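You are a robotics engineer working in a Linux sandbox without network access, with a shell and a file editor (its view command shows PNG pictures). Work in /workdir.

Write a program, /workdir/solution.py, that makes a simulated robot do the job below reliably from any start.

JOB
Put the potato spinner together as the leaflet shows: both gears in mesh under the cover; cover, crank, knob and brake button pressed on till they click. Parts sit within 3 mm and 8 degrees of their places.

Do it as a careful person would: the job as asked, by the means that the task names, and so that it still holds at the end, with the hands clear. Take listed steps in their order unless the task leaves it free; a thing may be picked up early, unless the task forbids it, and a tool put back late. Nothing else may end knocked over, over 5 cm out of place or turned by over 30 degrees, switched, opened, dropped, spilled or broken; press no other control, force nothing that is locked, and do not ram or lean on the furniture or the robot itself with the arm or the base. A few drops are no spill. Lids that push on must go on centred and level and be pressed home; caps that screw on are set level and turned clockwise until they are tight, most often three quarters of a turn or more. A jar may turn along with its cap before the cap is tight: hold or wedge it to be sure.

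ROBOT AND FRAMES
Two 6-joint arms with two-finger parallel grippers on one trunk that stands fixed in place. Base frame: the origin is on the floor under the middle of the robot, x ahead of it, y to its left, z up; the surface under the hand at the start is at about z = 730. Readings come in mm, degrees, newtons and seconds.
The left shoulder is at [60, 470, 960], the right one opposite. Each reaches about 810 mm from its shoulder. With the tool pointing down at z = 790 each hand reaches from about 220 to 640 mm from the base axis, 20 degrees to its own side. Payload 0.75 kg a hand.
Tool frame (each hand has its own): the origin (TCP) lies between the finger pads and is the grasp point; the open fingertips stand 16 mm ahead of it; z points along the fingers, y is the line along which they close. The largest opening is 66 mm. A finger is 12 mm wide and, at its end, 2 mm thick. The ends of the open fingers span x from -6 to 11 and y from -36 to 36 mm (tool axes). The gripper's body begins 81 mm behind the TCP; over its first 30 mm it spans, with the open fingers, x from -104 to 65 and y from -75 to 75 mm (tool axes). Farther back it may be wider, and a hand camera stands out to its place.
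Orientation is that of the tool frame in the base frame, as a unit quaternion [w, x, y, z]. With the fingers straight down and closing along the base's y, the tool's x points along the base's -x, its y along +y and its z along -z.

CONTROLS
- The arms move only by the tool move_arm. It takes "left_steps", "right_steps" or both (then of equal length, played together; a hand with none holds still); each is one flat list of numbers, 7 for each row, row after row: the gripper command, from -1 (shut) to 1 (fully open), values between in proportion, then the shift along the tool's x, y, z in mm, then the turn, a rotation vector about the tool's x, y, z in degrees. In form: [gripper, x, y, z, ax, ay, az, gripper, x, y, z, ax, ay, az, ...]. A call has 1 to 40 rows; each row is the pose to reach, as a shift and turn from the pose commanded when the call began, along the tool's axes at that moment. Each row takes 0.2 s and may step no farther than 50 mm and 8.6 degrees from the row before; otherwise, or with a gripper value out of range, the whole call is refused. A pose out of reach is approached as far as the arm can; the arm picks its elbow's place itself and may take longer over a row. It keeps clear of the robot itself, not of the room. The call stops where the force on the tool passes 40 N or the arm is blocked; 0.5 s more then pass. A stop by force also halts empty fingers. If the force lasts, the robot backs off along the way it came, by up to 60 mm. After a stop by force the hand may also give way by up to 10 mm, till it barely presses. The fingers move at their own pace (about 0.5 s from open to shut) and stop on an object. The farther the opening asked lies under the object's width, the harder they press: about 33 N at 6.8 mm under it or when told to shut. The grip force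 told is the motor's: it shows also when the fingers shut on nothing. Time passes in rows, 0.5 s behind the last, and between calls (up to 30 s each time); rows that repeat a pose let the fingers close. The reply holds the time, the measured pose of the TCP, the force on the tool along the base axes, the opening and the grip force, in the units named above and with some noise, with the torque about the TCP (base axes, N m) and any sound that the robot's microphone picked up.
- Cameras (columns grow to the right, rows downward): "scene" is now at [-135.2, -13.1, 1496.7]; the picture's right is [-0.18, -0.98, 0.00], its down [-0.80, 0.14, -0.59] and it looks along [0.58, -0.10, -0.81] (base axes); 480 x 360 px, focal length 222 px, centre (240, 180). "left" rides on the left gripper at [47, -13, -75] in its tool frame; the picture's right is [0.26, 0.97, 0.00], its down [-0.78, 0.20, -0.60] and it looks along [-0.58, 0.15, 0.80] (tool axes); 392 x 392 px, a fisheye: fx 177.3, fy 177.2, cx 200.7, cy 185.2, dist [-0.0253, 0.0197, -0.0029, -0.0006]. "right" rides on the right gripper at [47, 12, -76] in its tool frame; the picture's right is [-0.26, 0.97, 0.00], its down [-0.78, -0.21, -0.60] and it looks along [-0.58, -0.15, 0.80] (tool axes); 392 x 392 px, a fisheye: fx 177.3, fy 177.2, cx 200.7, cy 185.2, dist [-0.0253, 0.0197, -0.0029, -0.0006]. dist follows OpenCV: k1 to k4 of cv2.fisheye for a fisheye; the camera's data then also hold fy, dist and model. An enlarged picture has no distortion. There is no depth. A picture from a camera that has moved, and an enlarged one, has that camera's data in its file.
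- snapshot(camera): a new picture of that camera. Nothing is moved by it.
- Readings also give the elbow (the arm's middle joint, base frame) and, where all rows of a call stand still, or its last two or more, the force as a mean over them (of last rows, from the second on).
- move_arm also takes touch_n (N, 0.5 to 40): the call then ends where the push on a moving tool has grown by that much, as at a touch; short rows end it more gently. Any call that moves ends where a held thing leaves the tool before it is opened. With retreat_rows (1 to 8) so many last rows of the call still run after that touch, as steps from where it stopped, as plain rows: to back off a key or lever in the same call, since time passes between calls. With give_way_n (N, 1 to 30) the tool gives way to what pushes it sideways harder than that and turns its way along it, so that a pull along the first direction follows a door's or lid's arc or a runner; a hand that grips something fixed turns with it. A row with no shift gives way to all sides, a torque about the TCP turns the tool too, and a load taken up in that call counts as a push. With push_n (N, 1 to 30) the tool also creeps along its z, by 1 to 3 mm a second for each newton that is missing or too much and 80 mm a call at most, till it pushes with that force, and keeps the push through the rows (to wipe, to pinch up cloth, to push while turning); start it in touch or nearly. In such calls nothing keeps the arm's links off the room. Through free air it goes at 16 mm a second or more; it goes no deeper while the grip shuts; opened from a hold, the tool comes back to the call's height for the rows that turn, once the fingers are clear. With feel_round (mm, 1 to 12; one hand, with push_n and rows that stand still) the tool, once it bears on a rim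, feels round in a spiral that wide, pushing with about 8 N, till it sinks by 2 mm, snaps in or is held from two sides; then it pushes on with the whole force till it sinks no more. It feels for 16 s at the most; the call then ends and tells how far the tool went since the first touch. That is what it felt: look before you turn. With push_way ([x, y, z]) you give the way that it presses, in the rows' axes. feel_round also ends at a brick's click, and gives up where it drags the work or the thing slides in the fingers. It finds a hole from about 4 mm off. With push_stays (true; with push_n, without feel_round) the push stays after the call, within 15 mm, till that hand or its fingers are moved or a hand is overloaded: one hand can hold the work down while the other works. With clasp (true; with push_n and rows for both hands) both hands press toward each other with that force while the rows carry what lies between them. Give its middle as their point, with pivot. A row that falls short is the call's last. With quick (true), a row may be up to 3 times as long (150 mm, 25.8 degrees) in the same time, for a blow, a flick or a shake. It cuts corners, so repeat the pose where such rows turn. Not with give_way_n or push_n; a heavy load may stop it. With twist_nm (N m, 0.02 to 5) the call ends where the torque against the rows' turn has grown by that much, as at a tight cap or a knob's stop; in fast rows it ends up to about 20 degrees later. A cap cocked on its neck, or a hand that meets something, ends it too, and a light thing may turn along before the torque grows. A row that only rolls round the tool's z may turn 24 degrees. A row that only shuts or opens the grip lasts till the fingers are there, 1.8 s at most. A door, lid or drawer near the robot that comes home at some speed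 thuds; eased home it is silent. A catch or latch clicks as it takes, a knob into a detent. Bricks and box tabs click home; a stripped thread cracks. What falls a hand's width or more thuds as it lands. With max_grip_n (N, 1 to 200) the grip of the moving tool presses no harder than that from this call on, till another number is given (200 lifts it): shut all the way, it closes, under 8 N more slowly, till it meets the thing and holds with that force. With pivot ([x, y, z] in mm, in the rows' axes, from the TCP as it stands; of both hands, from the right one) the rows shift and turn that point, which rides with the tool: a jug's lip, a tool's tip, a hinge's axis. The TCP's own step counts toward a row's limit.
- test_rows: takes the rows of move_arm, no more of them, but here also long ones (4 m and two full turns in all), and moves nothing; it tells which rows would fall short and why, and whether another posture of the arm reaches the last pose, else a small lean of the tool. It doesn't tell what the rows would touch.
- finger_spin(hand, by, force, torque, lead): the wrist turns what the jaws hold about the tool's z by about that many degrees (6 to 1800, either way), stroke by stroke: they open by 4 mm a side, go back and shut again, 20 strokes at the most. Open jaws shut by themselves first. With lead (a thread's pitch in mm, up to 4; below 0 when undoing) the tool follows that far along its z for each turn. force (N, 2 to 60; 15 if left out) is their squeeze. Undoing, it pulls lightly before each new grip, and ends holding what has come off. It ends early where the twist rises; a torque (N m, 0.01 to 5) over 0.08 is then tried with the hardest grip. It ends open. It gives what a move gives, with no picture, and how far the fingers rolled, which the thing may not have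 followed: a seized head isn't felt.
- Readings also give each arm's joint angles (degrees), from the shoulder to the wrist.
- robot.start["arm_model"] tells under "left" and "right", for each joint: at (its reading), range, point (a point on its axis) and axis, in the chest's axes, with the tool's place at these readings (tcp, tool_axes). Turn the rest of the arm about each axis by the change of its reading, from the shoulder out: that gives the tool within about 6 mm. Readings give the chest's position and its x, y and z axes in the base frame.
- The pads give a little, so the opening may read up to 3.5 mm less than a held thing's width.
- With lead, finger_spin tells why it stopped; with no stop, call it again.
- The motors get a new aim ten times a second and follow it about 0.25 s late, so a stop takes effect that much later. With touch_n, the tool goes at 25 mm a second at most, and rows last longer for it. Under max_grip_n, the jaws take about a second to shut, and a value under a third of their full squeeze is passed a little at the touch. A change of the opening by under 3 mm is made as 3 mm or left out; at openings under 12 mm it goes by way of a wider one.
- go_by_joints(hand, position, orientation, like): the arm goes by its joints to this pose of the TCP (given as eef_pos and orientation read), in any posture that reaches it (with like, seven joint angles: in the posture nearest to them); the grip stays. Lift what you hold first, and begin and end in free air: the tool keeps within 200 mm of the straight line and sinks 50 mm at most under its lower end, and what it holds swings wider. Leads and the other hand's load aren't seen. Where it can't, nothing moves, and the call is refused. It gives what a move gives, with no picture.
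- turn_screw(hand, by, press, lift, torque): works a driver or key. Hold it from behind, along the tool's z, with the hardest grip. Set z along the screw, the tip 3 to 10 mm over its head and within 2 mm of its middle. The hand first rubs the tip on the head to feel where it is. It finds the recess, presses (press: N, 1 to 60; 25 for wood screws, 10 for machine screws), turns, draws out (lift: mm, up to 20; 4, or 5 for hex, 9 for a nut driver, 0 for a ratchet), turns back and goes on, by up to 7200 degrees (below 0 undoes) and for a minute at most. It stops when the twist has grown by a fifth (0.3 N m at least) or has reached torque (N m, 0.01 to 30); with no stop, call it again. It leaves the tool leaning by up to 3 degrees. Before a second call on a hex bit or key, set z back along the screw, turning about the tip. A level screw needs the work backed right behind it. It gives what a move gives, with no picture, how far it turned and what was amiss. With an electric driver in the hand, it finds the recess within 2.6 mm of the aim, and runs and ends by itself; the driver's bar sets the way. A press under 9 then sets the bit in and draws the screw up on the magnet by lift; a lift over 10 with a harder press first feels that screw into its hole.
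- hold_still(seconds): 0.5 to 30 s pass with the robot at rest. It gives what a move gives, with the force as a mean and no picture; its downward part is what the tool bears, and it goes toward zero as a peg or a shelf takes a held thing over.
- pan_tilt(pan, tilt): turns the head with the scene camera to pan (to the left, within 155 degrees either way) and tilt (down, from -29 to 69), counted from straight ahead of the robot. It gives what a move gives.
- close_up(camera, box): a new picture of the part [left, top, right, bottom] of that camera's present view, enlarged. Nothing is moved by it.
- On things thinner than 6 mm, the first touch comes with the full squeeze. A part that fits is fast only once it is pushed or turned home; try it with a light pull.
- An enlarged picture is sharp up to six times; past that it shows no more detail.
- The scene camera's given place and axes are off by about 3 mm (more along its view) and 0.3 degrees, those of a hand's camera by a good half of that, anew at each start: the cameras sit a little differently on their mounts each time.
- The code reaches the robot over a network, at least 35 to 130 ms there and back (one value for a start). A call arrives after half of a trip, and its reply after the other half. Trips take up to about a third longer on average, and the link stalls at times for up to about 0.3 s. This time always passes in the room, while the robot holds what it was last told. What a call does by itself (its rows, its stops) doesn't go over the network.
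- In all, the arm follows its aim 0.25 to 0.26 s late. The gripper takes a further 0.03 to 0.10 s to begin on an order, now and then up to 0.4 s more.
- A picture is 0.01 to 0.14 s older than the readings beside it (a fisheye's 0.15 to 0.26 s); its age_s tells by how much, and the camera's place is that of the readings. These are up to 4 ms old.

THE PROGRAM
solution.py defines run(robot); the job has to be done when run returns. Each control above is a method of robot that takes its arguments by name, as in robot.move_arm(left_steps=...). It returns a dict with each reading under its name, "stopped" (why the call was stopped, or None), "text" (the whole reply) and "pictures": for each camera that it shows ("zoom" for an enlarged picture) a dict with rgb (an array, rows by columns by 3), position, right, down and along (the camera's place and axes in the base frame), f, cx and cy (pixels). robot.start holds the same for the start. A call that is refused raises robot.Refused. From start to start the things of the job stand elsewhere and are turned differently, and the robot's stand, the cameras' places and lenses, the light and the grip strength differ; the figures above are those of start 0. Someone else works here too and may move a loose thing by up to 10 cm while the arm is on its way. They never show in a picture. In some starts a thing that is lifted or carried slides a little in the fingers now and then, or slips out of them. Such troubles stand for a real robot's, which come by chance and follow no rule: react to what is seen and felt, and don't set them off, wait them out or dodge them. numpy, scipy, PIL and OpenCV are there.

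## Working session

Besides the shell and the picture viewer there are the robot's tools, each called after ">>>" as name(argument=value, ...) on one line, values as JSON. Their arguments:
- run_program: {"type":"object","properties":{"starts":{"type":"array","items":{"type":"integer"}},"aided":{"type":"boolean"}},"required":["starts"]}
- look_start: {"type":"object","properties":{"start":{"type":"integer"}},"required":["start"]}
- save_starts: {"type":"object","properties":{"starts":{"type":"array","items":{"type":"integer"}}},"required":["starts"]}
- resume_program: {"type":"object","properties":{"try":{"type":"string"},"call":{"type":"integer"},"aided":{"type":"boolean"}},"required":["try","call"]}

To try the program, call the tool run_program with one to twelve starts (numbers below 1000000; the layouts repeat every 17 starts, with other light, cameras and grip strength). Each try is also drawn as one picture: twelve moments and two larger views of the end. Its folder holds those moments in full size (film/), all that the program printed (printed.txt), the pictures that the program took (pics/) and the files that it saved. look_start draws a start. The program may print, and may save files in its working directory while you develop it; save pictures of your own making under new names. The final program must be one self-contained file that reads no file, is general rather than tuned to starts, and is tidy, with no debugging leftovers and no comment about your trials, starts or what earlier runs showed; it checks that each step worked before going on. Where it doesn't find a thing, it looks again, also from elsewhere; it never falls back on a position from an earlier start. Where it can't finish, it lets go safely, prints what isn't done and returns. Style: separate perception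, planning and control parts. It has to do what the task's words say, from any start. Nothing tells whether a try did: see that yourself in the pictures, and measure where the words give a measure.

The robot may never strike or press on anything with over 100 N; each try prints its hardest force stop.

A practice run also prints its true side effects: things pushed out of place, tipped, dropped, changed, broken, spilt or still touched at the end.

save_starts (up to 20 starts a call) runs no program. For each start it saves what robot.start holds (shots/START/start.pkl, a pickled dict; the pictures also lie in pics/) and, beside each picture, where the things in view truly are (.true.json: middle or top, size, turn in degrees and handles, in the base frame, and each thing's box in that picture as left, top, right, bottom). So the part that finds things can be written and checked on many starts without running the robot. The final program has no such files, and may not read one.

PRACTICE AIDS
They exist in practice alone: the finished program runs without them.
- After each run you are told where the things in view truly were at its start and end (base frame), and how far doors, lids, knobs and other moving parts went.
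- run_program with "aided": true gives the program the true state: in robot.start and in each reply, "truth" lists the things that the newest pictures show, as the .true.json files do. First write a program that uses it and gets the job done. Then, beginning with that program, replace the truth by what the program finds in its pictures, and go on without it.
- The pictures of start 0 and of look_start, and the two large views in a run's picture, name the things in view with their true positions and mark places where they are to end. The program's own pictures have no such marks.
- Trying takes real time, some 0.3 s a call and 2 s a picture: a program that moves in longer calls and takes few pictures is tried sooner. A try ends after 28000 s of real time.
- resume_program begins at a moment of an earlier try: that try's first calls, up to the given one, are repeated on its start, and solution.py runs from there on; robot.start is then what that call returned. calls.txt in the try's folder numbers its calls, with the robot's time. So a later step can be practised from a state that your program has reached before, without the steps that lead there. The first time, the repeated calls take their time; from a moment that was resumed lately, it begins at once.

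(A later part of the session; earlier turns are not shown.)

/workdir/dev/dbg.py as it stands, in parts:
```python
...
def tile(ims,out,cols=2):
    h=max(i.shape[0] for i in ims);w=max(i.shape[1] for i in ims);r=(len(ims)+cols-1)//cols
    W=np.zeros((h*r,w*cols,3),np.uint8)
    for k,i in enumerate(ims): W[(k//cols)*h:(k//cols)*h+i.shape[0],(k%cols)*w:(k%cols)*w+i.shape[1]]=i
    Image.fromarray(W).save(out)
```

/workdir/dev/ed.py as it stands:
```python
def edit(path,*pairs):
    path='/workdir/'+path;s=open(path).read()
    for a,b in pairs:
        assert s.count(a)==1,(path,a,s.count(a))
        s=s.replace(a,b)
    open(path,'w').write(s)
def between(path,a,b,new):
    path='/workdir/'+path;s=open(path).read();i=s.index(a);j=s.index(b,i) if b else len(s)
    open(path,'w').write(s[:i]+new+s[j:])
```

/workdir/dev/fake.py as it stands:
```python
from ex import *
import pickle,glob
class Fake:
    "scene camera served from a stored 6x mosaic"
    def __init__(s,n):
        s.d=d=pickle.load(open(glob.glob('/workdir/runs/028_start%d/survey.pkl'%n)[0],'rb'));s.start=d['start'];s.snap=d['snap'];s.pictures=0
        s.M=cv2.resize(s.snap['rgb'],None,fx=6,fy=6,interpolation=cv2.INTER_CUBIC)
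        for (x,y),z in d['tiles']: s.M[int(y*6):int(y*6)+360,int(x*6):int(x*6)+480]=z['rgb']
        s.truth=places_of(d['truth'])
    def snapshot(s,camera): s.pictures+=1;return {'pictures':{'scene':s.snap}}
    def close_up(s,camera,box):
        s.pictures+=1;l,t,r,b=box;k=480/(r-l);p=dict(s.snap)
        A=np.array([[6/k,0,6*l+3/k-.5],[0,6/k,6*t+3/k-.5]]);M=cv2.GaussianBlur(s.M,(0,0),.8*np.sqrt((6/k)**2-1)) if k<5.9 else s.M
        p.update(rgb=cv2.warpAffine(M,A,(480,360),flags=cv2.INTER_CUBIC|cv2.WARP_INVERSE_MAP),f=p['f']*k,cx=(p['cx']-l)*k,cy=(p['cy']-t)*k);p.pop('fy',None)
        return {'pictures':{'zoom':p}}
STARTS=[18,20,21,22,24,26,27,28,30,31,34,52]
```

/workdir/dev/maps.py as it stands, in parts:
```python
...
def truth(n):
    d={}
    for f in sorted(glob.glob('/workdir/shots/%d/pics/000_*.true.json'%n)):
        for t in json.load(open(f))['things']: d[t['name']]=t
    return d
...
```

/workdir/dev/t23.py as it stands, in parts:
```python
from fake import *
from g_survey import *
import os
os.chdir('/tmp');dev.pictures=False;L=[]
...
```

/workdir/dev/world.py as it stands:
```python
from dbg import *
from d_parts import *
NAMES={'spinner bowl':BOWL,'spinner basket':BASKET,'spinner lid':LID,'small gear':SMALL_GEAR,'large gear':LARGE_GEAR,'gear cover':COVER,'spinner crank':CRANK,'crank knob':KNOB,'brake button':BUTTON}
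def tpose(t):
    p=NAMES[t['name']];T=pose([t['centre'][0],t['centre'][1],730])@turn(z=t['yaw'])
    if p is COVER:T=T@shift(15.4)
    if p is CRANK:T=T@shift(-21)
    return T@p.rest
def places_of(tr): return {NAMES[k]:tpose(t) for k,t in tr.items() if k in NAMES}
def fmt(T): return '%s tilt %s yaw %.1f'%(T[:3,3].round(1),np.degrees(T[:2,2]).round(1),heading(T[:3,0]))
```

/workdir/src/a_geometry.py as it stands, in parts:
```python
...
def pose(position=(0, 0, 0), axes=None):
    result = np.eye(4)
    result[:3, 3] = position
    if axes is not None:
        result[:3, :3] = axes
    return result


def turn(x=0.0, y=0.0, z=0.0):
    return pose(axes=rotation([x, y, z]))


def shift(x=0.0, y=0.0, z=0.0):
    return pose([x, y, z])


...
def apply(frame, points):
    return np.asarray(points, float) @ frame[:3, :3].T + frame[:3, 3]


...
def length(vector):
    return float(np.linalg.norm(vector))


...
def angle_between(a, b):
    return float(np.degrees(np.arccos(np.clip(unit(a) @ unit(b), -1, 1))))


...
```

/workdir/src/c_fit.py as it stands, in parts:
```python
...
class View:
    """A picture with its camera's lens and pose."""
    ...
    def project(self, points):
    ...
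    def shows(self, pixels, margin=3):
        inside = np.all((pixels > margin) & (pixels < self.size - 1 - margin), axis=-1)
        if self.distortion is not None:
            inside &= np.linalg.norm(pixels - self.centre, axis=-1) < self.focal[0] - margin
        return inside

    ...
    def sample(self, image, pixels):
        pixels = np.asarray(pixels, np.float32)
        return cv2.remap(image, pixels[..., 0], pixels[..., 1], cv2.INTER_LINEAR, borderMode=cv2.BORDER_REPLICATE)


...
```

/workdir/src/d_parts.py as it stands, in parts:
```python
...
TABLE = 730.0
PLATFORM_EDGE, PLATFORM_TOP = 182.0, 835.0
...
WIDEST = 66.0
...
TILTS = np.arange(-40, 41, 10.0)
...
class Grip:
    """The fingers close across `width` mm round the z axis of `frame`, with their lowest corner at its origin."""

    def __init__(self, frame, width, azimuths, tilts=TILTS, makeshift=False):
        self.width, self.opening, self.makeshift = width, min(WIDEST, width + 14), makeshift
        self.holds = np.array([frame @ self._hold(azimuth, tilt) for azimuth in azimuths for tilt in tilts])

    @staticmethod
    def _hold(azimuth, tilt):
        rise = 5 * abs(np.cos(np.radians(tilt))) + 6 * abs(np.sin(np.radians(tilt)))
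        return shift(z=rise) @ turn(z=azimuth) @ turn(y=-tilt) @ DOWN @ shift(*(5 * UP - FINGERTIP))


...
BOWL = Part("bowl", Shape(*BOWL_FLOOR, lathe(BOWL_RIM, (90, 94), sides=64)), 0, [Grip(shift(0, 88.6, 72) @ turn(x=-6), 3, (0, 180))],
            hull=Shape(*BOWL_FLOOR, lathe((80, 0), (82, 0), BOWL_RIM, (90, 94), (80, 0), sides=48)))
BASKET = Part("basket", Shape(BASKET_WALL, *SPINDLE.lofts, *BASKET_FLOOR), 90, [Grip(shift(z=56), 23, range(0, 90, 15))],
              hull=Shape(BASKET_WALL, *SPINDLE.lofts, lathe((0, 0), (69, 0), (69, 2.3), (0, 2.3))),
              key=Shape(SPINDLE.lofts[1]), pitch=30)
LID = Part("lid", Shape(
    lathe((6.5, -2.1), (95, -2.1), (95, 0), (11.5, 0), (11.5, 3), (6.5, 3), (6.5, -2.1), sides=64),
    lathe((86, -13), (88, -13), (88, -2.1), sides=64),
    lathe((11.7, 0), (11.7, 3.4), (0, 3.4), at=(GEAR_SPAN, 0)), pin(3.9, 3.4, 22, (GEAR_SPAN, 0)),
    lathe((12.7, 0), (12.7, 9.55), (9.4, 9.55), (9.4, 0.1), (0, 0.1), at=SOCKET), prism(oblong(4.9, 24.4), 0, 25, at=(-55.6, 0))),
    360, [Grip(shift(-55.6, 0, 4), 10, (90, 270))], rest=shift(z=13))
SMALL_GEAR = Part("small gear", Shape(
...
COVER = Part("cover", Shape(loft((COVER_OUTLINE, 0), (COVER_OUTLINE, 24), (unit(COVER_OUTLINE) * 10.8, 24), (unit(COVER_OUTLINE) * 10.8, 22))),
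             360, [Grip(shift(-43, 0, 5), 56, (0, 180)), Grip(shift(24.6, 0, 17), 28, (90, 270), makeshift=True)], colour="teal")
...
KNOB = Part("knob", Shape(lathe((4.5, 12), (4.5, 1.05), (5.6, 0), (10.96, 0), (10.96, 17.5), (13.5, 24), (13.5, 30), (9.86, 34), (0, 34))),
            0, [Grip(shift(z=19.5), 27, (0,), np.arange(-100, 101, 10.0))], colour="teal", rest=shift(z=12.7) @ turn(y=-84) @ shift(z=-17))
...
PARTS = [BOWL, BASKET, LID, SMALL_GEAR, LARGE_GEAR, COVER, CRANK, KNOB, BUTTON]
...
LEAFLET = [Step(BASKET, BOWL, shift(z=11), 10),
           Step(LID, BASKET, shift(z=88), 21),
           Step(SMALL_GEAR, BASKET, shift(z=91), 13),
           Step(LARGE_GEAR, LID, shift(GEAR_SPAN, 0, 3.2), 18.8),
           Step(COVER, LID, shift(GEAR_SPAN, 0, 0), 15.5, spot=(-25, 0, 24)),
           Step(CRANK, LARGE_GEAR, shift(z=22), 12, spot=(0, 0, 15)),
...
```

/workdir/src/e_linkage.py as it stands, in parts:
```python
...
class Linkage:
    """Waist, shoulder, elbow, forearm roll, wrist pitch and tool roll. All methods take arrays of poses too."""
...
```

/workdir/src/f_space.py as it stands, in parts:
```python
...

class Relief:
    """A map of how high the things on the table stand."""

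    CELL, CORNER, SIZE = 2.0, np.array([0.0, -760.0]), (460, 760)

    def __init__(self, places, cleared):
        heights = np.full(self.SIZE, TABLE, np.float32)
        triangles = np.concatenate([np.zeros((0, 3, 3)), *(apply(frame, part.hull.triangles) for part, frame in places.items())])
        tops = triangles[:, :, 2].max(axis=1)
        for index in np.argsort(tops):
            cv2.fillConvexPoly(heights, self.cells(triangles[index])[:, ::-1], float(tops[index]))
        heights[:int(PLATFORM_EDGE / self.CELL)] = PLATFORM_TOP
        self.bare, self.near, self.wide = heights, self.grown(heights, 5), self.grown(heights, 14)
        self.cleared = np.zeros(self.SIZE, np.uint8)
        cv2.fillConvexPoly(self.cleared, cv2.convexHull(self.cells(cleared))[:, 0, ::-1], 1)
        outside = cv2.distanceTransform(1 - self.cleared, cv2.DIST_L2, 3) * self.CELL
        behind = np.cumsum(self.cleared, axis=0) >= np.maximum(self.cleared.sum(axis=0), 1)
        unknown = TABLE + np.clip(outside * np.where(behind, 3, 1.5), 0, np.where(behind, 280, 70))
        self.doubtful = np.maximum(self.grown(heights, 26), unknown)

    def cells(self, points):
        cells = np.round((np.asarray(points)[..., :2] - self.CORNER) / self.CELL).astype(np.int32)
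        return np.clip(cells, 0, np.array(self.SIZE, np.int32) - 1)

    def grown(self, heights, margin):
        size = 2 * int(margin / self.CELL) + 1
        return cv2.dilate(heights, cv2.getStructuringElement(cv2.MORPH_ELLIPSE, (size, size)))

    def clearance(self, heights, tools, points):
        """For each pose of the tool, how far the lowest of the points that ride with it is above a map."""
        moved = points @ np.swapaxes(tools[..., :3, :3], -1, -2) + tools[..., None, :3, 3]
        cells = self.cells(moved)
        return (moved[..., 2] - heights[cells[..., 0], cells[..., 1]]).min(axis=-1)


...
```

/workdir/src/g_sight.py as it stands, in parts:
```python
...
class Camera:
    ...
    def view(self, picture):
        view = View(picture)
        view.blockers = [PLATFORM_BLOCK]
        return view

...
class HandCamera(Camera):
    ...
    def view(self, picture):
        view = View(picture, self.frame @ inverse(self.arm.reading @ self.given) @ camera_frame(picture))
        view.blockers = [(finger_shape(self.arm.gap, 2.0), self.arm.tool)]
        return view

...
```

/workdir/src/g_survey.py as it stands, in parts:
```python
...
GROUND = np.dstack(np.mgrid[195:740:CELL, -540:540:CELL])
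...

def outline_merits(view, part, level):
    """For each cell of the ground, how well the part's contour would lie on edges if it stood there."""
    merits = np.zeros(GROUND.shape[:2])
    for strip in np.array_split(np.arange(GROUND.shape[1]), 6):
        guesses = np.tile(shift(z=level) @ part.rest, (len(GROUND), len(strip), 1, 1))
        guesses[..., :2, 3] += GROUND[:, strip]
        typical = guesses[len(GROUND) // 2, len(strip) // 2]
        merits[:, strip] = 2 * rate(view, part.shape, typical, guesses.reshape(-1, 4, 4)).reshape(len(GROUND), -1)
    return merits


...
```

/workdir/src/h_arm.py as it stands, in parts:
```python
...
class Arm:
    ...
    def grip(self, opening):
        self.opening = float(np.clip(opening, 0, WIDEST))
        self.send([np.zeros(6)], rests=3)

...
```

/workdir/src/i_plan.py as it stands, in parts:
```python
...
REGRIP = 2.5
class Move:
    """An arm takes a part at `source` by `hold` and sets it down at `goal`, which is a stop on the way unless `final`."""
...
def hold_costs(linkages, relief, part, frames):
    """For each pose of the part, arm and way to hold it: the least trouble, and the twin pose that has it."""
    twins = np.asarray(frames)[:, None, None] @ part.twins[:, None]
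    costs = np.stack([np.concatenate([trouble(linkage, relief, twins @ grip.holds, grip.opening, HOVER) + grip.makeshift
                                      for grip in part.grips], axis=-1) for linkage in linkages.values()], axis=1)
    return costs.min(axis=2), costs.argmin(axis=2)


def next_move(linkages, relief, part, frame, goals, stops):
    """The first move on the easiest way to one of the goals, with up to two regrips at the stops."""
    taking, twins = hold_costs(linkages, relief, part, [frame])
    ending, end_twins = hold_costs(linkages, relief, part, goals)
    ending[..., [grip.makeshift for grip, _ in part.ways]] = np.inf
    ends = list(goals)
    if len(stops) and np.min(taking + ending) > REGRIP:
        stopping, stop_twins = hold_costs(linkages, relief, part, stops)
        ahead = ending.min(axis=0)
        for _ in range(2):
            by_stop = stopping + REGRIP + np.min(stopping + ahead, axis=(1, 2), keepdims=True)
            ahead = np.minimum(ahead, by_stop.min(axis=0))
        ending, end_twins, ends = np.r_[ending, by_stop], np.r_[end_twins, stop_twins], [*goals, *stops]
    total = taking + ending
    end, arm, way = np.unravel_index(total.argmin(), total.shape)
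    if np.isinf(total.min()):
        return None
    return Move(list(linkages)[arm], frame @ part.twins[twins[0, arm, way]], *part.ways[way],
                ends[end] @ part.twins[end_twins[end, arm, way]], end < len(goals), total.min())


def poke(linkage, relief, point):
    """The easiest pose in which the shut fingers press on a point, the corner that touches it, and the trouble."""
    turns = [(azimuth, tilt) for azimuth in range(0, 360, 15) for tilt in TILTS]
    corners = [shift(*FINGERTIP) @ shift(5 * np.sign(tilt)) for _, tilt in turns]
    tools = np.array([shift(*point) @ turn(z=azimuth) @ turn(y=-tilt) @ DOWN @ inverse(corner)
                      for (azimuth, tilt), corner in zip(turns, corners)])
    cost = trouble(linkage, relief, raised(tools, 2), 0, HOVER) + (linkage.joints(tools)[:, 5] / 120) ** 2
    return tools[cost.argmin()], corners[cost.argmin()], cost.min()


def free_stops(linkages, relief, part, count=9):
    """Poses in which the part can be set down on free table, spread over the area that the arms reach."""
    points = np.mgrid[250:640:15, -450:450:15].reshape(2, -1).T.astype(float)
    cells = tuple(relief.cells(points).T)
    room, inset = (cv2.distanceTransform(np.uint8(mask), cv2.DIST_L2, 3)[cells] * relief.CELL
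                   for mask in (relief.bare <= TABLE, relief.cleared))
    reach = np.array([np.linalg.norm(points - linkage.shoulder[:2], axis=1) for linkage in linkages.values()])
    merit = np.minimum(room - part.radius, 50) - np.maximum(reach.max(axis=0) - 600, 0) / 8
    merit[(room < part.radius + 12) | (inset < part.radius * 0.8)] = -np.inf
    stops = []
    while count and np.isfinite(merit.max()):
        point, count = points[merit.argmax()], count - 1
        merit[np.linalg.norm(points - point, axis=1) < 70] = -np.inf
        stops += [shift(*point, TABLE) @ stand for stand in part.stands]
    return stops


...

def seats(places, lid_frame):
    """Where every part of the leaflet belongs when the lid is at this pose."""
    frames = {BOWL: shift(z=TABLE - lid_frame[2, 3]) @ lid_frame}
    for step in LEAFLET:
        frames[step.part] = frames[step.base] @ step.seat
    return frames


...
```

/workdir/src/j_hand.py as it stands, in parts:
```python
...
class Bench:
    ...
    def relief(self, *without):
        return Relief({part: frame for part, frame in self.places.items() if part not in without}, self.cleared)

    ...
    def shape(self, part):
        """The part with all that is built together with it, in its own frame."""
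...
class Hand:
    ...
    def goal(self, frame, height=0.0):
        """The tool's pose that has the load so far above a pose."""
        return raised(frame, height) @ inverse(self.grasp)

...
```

```bash
cd /workdir; python - <<'EOF'
import sys;sys.path.insert(0,'dev')
from ed import *
between('src/i_plan.py','def next_move(','def poke(','''def next_move(linkages, part, frame, goals, relief, goal_relief=None, whim=0.0):
    """The first move on the easiest way to one of the goals, with up to two regrips. `whim` adds chance to the choice."""
    taking, twins = hold_costs(linkages, relief, part, [frame])
    taking += whim * np.random.default_rng().random(taking.shape)
    ending, end_twins = hold_costs(linkages, goal_relief or relief, part, goals)
    ending[..., [grip.makeshift for grip, _ in part.ways]] = np.inf
    stops = free_stops(linkages, relief, part) if np.min(taking + ending) > REGRIP + whim else []
    if stops:
        stopping, stop_twins = hold_costs(linkages, relief, part, stops)
        ahead = ending.min(axis=0)
        for _ in range(2):
            by_stop = stopping + REGRIP + np.min(stopping + ahead, axis=(1, 2), keepdims=True)
            ahead = np.minimum(ahead, by_stop.min(axis=0))
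        ending, end_twins = np.r_[ending, by_stop], np.r_[end_twins, stop_twins]
    total = taking + ending
    end, arm, way = np.unravel_index(total.argmin(), total.shape)
    if np.isinf(total.min()):
        return None
    return Move(list(linkages)[arm], frame @ part.twins[twins[0, arm, way]], *part.ways[way],
                [*goals, *stops][end] @ part.twins[end_twins[end, arm, way]], end < len(goals), total.min())


''')
between('src/i_plan.py','def seats(',None,'''def seats(bowl):
    """Where every part belongs when the bowl is at this pose."""
    frames = {BOWL: bowl}
    for step in LEAFLET:
        frames[step.part] = frames[step.base] @ step.seat
    return frames


def easiest_heading(linkages, places, site):
    """The direction in which the finished spinner should point, for all steps to be easy."""
    headings = np.arange(0, 360, 10.0)
    layouts = [seats(shift(*site) @ turn(z=angle)) for angle in headings]
    total = np.zeros(len(headings))
    for part in PARTS[1:]:
        if part in places:
            taking = hold_costs(linkages, None, part, [places[part]])[0]
            ending = hold_costs(linkages, None, part, [layout[part] for layout in layouts])[0]
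            regrip = taking.min() + REGRIP * (3 if part is LID else 1.4)
            total += np.minimum(np.min(np.minimum(taking, regrip) + ending, axis=(1, 2)), 50)
    return headings[np.argmin(total + 0.5 * (np.roll(total, 1) + np.roll(total, -1)))]


def gap_to(part, frame, points):
    """The free width between a part and a spinner that stands at these points."""
    skin = apply(frame, part.skin[::3])[:, :2]
    return np.linalg.norm(np.asarray(points)[..., None, :2] - skin, axis=-1).min(axis=-1) - LID.radius


def best_site(linkages, relief, places):
    """Where to build: within easy reach of both arms, and with few parts to be moved out of the way."""
    points = np.r_[places[BOWL][None, :2, 3], np.mgrid[320:600:10, -160:160:10].reshape(2, -1).T]
    cost = np.where(relief.inset(points) > 70, 1.0, np.inf)
    cost[0] = 0
    for linkage in linkages.values():
        cost += (np.maximum(np.linalg.norm(points - linkage.shoulder[:2], axis=1) - 570, 0) / 35) ** 2
    for part in PARTS[1:]:
        if part in places:
            gap = gap_to(part, places[part], points)
            if part in (BASKET, LID):
                cost[1:] += np.where(gap[1:] < 18, np.inf, np.clip((35 - gap[1:]) / 20, 0, 1))
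            else:
                cost += 1.8 * np.clip((55 - gap) / 30, 0, 1)
    return np.r_[points[cost.argmin()], TABLE]


def in_the_way(linkages, relief, part, frame, site):
    """Whether a part must go before the spinner is built at the site. The relief shows the spinner there."""
    gap = gap_to(part, frame, site)
    if not 22 < gap < 110:
        return gap <= 22
    proper = [not grip.makeshift for grip, _ in part.ways]
    free, beside = (hold_costs(linkages, heights, part, [frame])[0][..., proper].min() for heights in (None, relief))
    return beside > free + REGRIP
''')
edit('src/i_plan.py',('''    cells = tuple(relief.cells(points).T)
    room, inset = (cv2.distanceTransform(np.uint8(mask), cv2.DIST_L2, 3)[cells] * relief.CELL
                   for mask in (relief.bare <= TABLE, relief.cleared))
''','''    room, inset = relief.room(points), relief.inset(points)
'''))
edit('src/f_space.py',('''    def grown(self''','''    def room(self, points):
        """How far points are from the nearest thing."""
        return self._depth(self.bare <= TABLE, points)

    def inset(self, points):
        """How far points are inside the area that is known to be table."""
        return self._depth(self.cleared, points)

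    def _depth(self, mask, points):
        return cv2.distanceTransform(np.uint8(mask), cv2.DIST_L2, 3)[tuple(self.cells(points).T)] * self.CELL

    def grown(self'''),('def __init__(self, places, cleared):','def __init__(self, things, cleared):'),('for part, frame in places.items())])','for part, frame in things)])'))
EOF
cat > dev/t13.py <<'EOF'
from world import *
from i_plan import *
from maps import truth
import time
tl=lambda T:round(angle_between(-T[:3,2],UP))
def carry(L,pl,p,goals,cleared,future=()):
    s=''
    for k in range(3):
        th=[(q,T) for q,T in pl.items() if q is not p];rel=Relief(th,cleared);gr=Relief(th+list(future),cleared) if future else None
        g=goals or free_stops(L,gr,p)
        m=next_move(L,p,pl[p],g,rel,gr) if g else None
        if m is None: return p.name[:3]+' '+s+'NONE'
        s+=('%.1f '%m.cost if k==0 else '')+'%s%d%s'%(m.side[0],tl(m.source@m.hold),'>%d'%tl(m.goal@m.hold) if p is KNOB else '')+'*'*m.grip.makeshift+',';pl[p]=m.goal
        if m.final:break
    return p.name[:3]+' '+s
for n in range(int(sys.argv[1]),17,2):
    st=pickle.load(open('/workdir/shots/%d/start.pkl'%n,'rb'));L={s:Linkage(st,s) for s in('left','right')}
    pl=places_of(truth(n));cleared=np.concatenate([apply(T,p.skin) for p,T in pl.items()])
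    t=time.time();site=best_site(L,Relief(pl.items(),cleared),pl);h=easiest_heading(L,pl,site);S=seats(shift(*site)@turn(z=h));o=[]
    fut=[(BOWL,S[BOWL]),(LID,S[LID]),(COVER,S[COVER])]
    for p in PARTS[3:]:
        if in_the_way(L,Relief(fut,cleared),p,pl[p],site):o.append(carry(L,pl,p,None,cleared,fut))
    if length(site-pl[BOWL][:3,3])>1:o.append(carry(L,pl,BOWL,[S[BOWL]],cleared))
    o.append('\n    ')
    for step in LEAFLET:
        o.append(carry(L,pl,step.part,[S[step.part]],cleared));pl[step.part]=S[step.part]
    print(n,site[:2],[round(length(site[:2]-l.shoulder[:2])) for l in L.values()],h,' | '.join(o),'%.0fs'%(time.time()-t),flush=True)
EOF
cat > dev/two.sh <<'EOF'
cd /workdir/dev; export OMP_NUM_THREADS=1; python $1 0 > /tmp/a.txt 2>&1 & python $1 1 > /tmp/b.txt 2>&1; wait; cat /tmp/a.txt /tmp/b.txt
EOF
bash dev/two.sh t13.py
```

```text
0 [430. -20.] [614, 582] 100.0 sma 0.6 l10, | cra 0.4 l0, | bow 0.1 l6, | 
     | bas 1.0 l20, | lid 0.2 r0, | sma 1.4 l20, | lar 0.5 l10, | cov 3.9 l0,l20, | cra 0.5 l10, | kno 7.1 r24>60, | bra 2.1 r20, 4s
2 [420.  20.] [576, 608] 70.0 lar 0.3 r10, | cov 4.6 l0*,l0, | kno 1.8 l16>16, | bow 0.1 l6, | 
     | bas 0.3 l10, | lid 0.7 r0, | sma 1.9 l10, | lar 2.6 r30, | cov 1.0 l10, | cra 3.8 r30, | kno 12.2 l6>6,l34>50, | bra 1.3 r20, 7s
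4 [400. -10.] [588, 572] 300.0 lar 1.1 r0, | kno 2.5 l4>4, | bow 0.1 r6, | 
     | bas 0.4 l10, | lid 2.3 r10, | sma 1.8 r10, | lar 0.3 r10, | cov 1.3 l10, | cra 0.6 r10, | kno 8.1 l4>4,l34>50, | bra 0.4 r10, 3s
6 [360. -20.] [575, 541] 90.0 sma 0.3 r10, | cra 4.1 r30, | bow 0.1 l6, | 
     | bas 0.3 l10, | lid 0.0 r0, | sma 0.2 r0, | lar 0.3 l10, | cov 0.4 l10, | cra 3.6 r30, | kno NONE | bra 0.3 r10, 4s
8 [400.   0.] [580, 580] 290.0 sma 0.1 l0, | kno 0.7 r16>16, | bra 1.0 r20, | bow 0.1 l6, | 
     | bas 0.3 l10, | lid 4.3 r30, | sma 0.4 l10, | lar 1.5 l20, | cov 0.5 l10, | cra 1.5 r10, | kno 7.3 r14>70, | bra 2.3 r30, 3s
10 [400.  30.] [556, 605] 120.0 cra 4.9 l10*,l0, | kno 0.0 l4>4, | bra 0.3 l0, | bow 0.1 l6, | 
     | bas 0.2 l0, | lid 0.5 r10, | sma 3.5 r20, | lar 0.0 l0, | cov 0.7 l0, | cra 0.1 l0, | kno 4.5 l44>40, | bra 0.4 l10, 5s
12 [380. -30.] [594, 544] 160.0 sma 0.4 l10, | kno 0.1 l6>6, | bow 0.1 l6, | 
     | bas 0.5 l10, | lid 0.3 r10, | sma 0.9 l10, | lar 0.3 l10, | cov 5.0 l20, | cra 0.7 r0, | kno 7.1 l6>6,l44>40, | bra 1.1 l10, 3s
14 [390.   0.] [574, 574] 280.0 lar 0.3 l10, | kno 0.0 r4>4, | bra 0.7 l10, | bow 0.1 l6, | 
     | bas 0.3 l10, | lid 2.5 r30, | sma 1.0 r20, | lar 1.2 l20, | cov 0.8 l10, | cra 0.4 r10, | kno 6.0 r24>60, | bra 0.1 l0, 3s
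16 [390.  30.] [550, 599] 50.0 sma 0.0 r0, | cra 0.0 l0, | bra 0.2 l0, | bow 0.1 l6, | 
     | bas 0.1 l0, | lid NONE | sma 1.2 r20, | lar 0.1 l0, | cov 0.5 l0, | cra 0.2 l0, | kno 8.3 r4>4,r34>50, | bra 1.3 l20, 3s
1 [320.  60.] [485, 590] 50.0 sma 3.2 l30, | cra 4.5 r0*,r0, | kno 2.2 l4>4, | bra 0.3 r10, | bow 0.1 l6, | 
     | bas 0.0 l0, | lid 0.5 r10, | sma 0.3 l10, | lar 0.3 l10, | cov 5.5 l20*,l0, | cra 5.2 r0,r30, | kno 6.0 l44>40, | bra 0.3 r10, 9s
3 [330.  50.] [499, 586] 50.0 sma 0.4 r10, | lar 0.0 l0, | cov NONE | cra 1.1 l20, | bow 0.1 l6, | 
     | bas 0.0 l0, | lid 0.1 r0, | sma 0.6 r10, | lar 0.0 l0, | cov 5.5 l20*,l0, | cra 0.5 l10, | kno 7.6 r6>6,r34>50, | bra 0.3 l10, 4s
5 [460.  10.] [609, 625] 280.0 lar 0.0 l0, | cra 4.1 r20,l10, | bow 0.1 l6, | 
     | bas 1.0 l20, | lid NONE | sma 2.7 r20, | lar 2.5 l30, | cov 1.3 l20, | cra 4.4 l30, | kno 5.4 r24>60, | bra 1.0 r20, 4s
7 [390.  20.] [558, 591] 190.0 lar 0.0 l0, | kno 0.1 l4>4, | bow 0.1 l6, | 
     | bas 0.2 l0, | lid NONE | sma 0.3 l10, | lar 0.1 l0, | cov 0.6 l0, | cra 2.8 r20, | kno 5.3 l34>50, | bra 1.1 l10, 4s
9 [420.  10.] [584, 600] 0.0 kno NONE | bow 0.1 l6, | 
     | bas 0.3 l10, | lid 2.7 r0, | sma 1.4 r20, | lar 1.5 l20, | cov 2.2 l10, | cra 5.4 r10,r30, | kno NONE | bra 0.3 r10, 4s
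11 [340.  40.] [513, 582] 40.0 lar 0.5 l10, | cra 0.0 r0, | bow 0.1 l6, | 
     | bas 0.0 l0, | lid 0.5 r0, | sma 0.6 r10, | lar 0.0 l0, | cov 0.4 l10, | cra 2.3 r20, | kno 7.3 r6>6,r34>50, | bra 1.0 r20, 4s
13 [410.   0.] [586, 586] 70.0 sma 0.4 l10, | lar 2.3 l10, | cra 0.0 r0, | bow 1.3 r21, | 
     | bas 0.3 l10, | lid 1.3 r20, | sma 0.7 l10, | lar 0.3 l10, | cov 1.2 l20, | cra 3.3 r20, | kno 5.0 r34>50, | bra 1.0 r20, 4s
15 [440.  10.] [597, 612] 80.0 cra 0.3 l10, | bow 0.1 l6, | 
     | bas 0.6 l10, | lid 0.4 r10, | sma 3.4 r20, | lar 0.5 l10, | cov 3.9 l0,l20, | cra 0.4 l10, | kno 7.4 r4>4,r34>50, | bra 2.2 r20, 4s
```

```bash
cd /workdir; python - <<'EOF'
import sys;sys.path.insert(0,'dev')
from ed import *
edit('src/d_parts.py',('''    def __init__(self, frame, width, azimuths, tilts=TILTS, makeshift=False):
        self.width, self.opening, self.makeshift = width, min(WIDEST, width + 14), makeshift
''','''    def __init__(self, frame, width, azimuths, tilts=TILTS, cost=0.0, makeshift=False):
        self.width, self.opening, self.cost, self.makeshift = width, min(WIDEST, width + 14), cost + makeshift, makeshift
'''),('''[Grip(shift(-55.6, 0, 4), 10, (90, 270))]''','''[Grip(shift(-55.6, 0, 4), 10, (90, 270)), Grip(shift(-55.6, 0, 5), 49, (0, 180), cost=2.5)]'''),
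('''with their lowest corner at its origin."""''','''with their lowest corner at its origin.
    A makeshift grip serves only to move the part about on the table."""'''))
edit('src/i_plan.py',('+ grip.makeshift\n','+ grip.cost\n'),('- 570, 0) / 35) ** 2','- 575, 0) / 42) ** 2'),('(inset < part.radius * 0.8)','(inset < part.radius * 0.8 + 5)'))
between('src/f_space.py','class Relief:','    def room(','''class Table:
    """The area that is known to be table with nothing on it but the kit, and how high the unknown may stand round it."""

    def __init__(self, kit, bare=np.zeros((0, 2))):
        hull = np.zeros(MAP_SIZE, np.uint8)
        cv2.fillConvexPoly(hull, cv2.convexHull(cells_of(kit))[:, 0, ::-1], 1)
        self.kit, self.area = kit, hull.copy()
        self.area[tuple(cells_of(bare).T)] = 1
        self.area = cv2.morphologyEx(cv2.morphologyEx(self.area, cv2.MORPH_CLOSE, disc(3)), cv2.MORPH_OPEN, disc(36)) | hull
        behind = np.cumsum(hull, axis=0) >= np.maximum(hull.sum(axis=0), 1)
        self.unknown = TABLE + np.clip(depths(1 - self.area) * np.where(behind, 3, 1.5), 0, np.where(behind, 280, 70))


class Relief:
    """A map of how high some things, pairs of a part and its pose, stand on the table."""

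    def __init__(self, things, table):
        heights = np.full(MAP_SIZE, TABLE, np.float32)
        triangles = np.concatenate([np.zeros((0, 3, 3)), *(apply(frame, part.hull.triangles) for part, frame in things)])
        tops, corners = triangles[:, :, 2].max(axis=1), np.ascontiguousarray(cells_of(triangles)[..., ::-1])
        for index in np.argsort(tops):
            cv2.fillConvexPoly(heights, corners[index], float(tops[index]))
        heights[:int(PLATFORM_EDGE / MAP_CELL)] = PLATFORM_TOP
        self.table, self.bare, self.near, self.wide = table, heights, cv2.dilate(heights, disc(5)), cv2.dilate(heights, disc(14))
        self.doubtful = np.maximum(cv2.dilate(self.wide, disc(12)), table.unknown)

''')
between('src/f_space.py','    def room(','    def clearance(','''    def room(self, points):
        """How far points are from the nearest thing."""
        return depths(self.bare <= TABLE)[tuple(cells_of(points).T)]

    def inset(self, points):
        """How far points are inside the area that is known to be table."""
        return depths(self.table.area)[tuple(cells_of(points).T)]

''')
edit('src/f_space.py',('self.cells(moved)','cells_of(moved)'),('''

class Table:''','''MAP_CELL, MAP_CORNER, MAP_SIZE = 2.0, np.array([0.0, -760.0]), (460, 760)


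def cells_of(points):
    cells = np.round((np.asarray(points)[..., :2] - MAP_CORNER) / MAP_CELL).astype(np.int32)
    return np.clip(cells, 0, np.array(MAP_SIZE, np.int32) - 1)


def disc(radius):
    return cv2.getStructuringElement(cv2.MORPH_ELLIPSE, (2 * int(radius / MAP_CELL) + 1,) * 2)


def depths(mask):
    return cv2.distanceTransform(np.uint8(mask), cv2.DIST_L2, 3) * MAP_CELL


class Table:'''))
edit('src/g_survey.py',('''def outline_merits''','''def bare_table(view, kit):
    """The points of the ground that have the colour of the table among the points of the kit."""
    points = np.dstack([GROUND, np.full(GROUND.shape[:2], TABLE)])
    pixels = view.project(points)
    rgb = view.sample(cv2.GaussianBlur(view.rgb, (0, 0), 0.8), pixels).astype(float) + 1
    tint, light = (rgb[..., 2] - rgb[..., 0]) / (rgb[..., 2] + rgb[..., 0]), rgb.mean(axis=2)
    among = np.all((GROUND > kit[:, :2].min(axis=0)) & (GROUND < kit[:, :2].max(axis=0)), axis=2)
    like = (np.abs(tint - np.median(tint[among])) < 0.045) & (light > 0.65 * np.median(light[among]))
    return GROUND[like & view.shows(pixels) & (GROUND[..., 0] < kit[:, 0].max())]


def outline_merits'''))
edit('dev/t13.py',("cleared=np.concatenate([apply(T,p.skin) for p,T in pl.items()])","kit=np.concatenate([apply(T,p.skin) for p,T in pl.items()]);cleared=Table(kit,bare_table(View(st['pictures']['scene']),kit))"),("from maps","from g_survey import *\nfrom maps"))
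EOF
cat > dev/t24.py <<'EOF'
from fake import *
from g_survey import *
from dbg import draw,tile
ims=[]
for n in STARTS:
    F=Fake(n);c=Camera(F,'scene');c.snapshot()
    v=c.close_up(np.array([[x,y,730] for x in(220,720) for y in(-480,480)],float),10)
    kit=np.concatenate([apply(T,p.skin) for p,T in F.truth.items()]);t=Table(kit,bare_table(v,kit))
    g=np.dstack(np.mgrid[0:460,0:760])*2.+MAP_CORNER;im=v.sample(v.rgb,v.project(np.dstack([g,np.full((460,760),730)])))
    cv2.drawContours(im,cv2.findContours(t.area,cv2.RETR_LIST,cv2.CHAIN_APPROX_NONE)[0],-1,(255,0,255),1)
    ims.append(np.ascontiguousarray(im[400:70:-1,680:80:-1]))
tile(ims,'/workdir/pics/a.png',3)
EOF
cd dev; python t24.py; bash two.sh t13.py
```

```text
0 [440. -30.] [628, 581] 100.0 sma 0.6 l10, | cra 0.4 l0, | bow 0.1 l6, | 
     | bas 1.2 l20, | lid 0.3 r0, | sma 1.9 l20, | lar 1.0 l10, | cov 4.5 l0,l20, | cra 1.1 l10, | kno 6.9 r24>60, | bra 2.0 r20, 3s
2 [450.  10.] [603, 618] 80.0 kno 1.9 r16>16, | bow 0.1 l6, | 
     | bas 1.0 l10, | lid 1.9 r0, | sma 2.0 l20, | lar 2.1 l10, | cov 5.3 l30, | cra 3.3 r30, | kno 7.6 r6>6,r34>50, | bra 2.4 r30, 4s
4 [440. -20.] [620, 589] 290.0 bow 0.1 r6, | 
     | bas 1.1 l20, | lid 2.7 r20, | sma 0.7 r10, | lar 2.7 r0, | cov 2.3 l20, | cra 0.8 r10, | kno 8.8 r4>4,r44>40, | bra 0.4 r10, 2s
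6 [360. -20.] [575, 541] 90.0 sma 0.3 r10, | cra 4.1 r30, | bow 0.1 l6, | 
     | bas 0.3 l10, | lid 0.0 r0, | sma 0.1 r0, | lar 0.4 l10, | cov 0.4 l10, | cra 3.6 r30, | kno NONE | bra 0.3 r10, 3s
8 [400.   0.] [580, 580] 290.0 sma 0.1 l0, | kno 0.7 r16>16, | bra 1.0 r20, | bow 0.1 l6, | 
     | bas 0.3 l10, | lid 4.3 r30, | sma 0.4 l10, | lar 1.5 l20, | cov 0.5 l10, | cra 1.4 r10, | kno 7.1 r14>70, | bra 2.3 r30, 2s
10 [400.  40.] [548, 613] 110.0 cra 4.9 l10*,l0, | kno 0.0 l4>4, | bra 0.9 r10, | bow 0.1 l6, | 
     | bas 0.0 l0, | lid 0.6 r10, | sma 3.1 r20, | lar 0.0 l0, | cov 0.4 l0, | cra 0.1 l0, | kno 4.5 l44>40, | bra 2.5 r30, 3s
12 [380. -30.] [594, 544] 160.0 sma 0.4 l10, | kno 0.1 l6>6, | bow 0.1 l6, | 
     | bas 0.5 l10, | lid 0.3 r10, | sma 0.9 l10, | lar 0.3 l10, | cov 5.0 l20, | cra 0.7 r0, | kno 7.1 l6>6,l44>40, | bra 1.1 l10, 2s
14 [390.  80.] [511, 641] 20.0 lar 1.4 r20, | kno 0.0 r4>4, | bow 0.1 l6, | 
     | bas 0.0 l0, | lid 2.3 r20, | sma 2.5 r20, | lar 4.0 r30, | cov 0.0 l0, | cra 7.2 r10,r40, | kno 6.3 r24>60, | bra 1.6 r10, 3s
16 [380.  20.] [552, 585] 60.0 sma 1.0 r20, | cra 0.0 l0, | bra 0.1 l0, | bow 0.1 l6, | 
     | bas 0.1 l0, | lid NONE | sma 1.0 r20, | lar 0.0 l0, | cov 0.4 l10, | cra 0.1 l0, | kno 8.5 r44>40, | bra 1.1 l20, 1s
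1 [320.  70.] [477, 599] 50.0 sma 3.2 l30, | kno 2.2 l4>4, | bra 0.3 r10, | bow 0.1 l6, | 
     | bas 0.0 l0, | lid 0.9 r10, | sma 0.3 l10, | lar 0.6 l10, | cov 5.5 l20*,l0, | cra 6.9 r0*,r30, | kno 6.0 l44>40, | bra 0.3 r10, 4s
3 [330.  50.] [499, 586] 50.0 sma 0.4 r10, | lar 0.0 l0, | cov NONE | cra 1.5 l20, | bow 0.1 l6, | 
     | bas 0.0 l0, | lid 0.1 r0, | sma 0.6 r10, | lar 0.0 l0, | cov 5.5 l20*,l0, | cra 0.3 l10, | kno 7.6 r6>6,r34>50, | bra 0.3 l10, 3s
5 [450.  10.] [603, 619] 280.0 lar 0.0 l0, | cra 3.9 r20,l10, | bow 0.1 l6, | 
     | bas 1.0 l10, | lid NONE | sma 2.4 r20, | lar 2.3 l30, | cov 1.1 l20, | cra 3.1 l30, | kno 5.4 r24>60, | bra 0.7 r10, 3s
7 [390.  20.] [558, 591] 240.0 lar 0.0 l0, | kno 0.1 l4>4, | bow 0.1 l6, | 
     | bas 0.2 l0, | lid 7.9 r30, | sma 0.3 l10, | lar 0.4 l10, | cov 0.4 l10, | cra 2.7 r20, | kno 5.3 l34>50, | bra 1.0 l0, 3s
9 [420.  10.] [584, 600] 0.0 kno NONE | bow 0.1 l6, | 
     | bas 0.3 l10, | lid 2.7 r0, | sma 1.4 r20, | lar 1.5 l20, | cov 2.2 l10, | cra 5.4 r10,r30, | kno NONE | bra 0.3 r10, 3s
11 [330.  40.] [508, 577] 30.0 lar 0.6 l10, | cra 0.0 r0, | bow 0.1 l6, | 
     | bas 0.0 l0, | lid 0.3 r0, | sma 0.4 r10, | lar 0.0 l0, | cov 0.4 l10, | cra 2.9 r20, | kno 7.2 r6>6,r44>40, | bra 1.0 r20, 3s
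13 [410.   0.] [586, 586] 70.0 sma 0.4 l10, | lar 2.3 l10, | cra 0.0 r0, | bow 1.3 r21, | 
     | bas 0.3 l10, | lid 1.2 r20, | sma 0.7 l10, | lar 0.3 l10, | cov 1.2 l20, | cra 3.0 r20, | kno 5.0 r34>50, | bra 1.0 r20, 3s
15 [470.   0.] [624, 624] 100.0 bow 0.1 l6, | 
     | bas 1.1 l20, | lid 1.0 r20, | sma 2.4 r20, | lar 0.6 l10, | cov 4.3 l0,l20, | cra 1.2 l20, | kno 6.6 r14>70, | bra 3.0 r30, 1s
```

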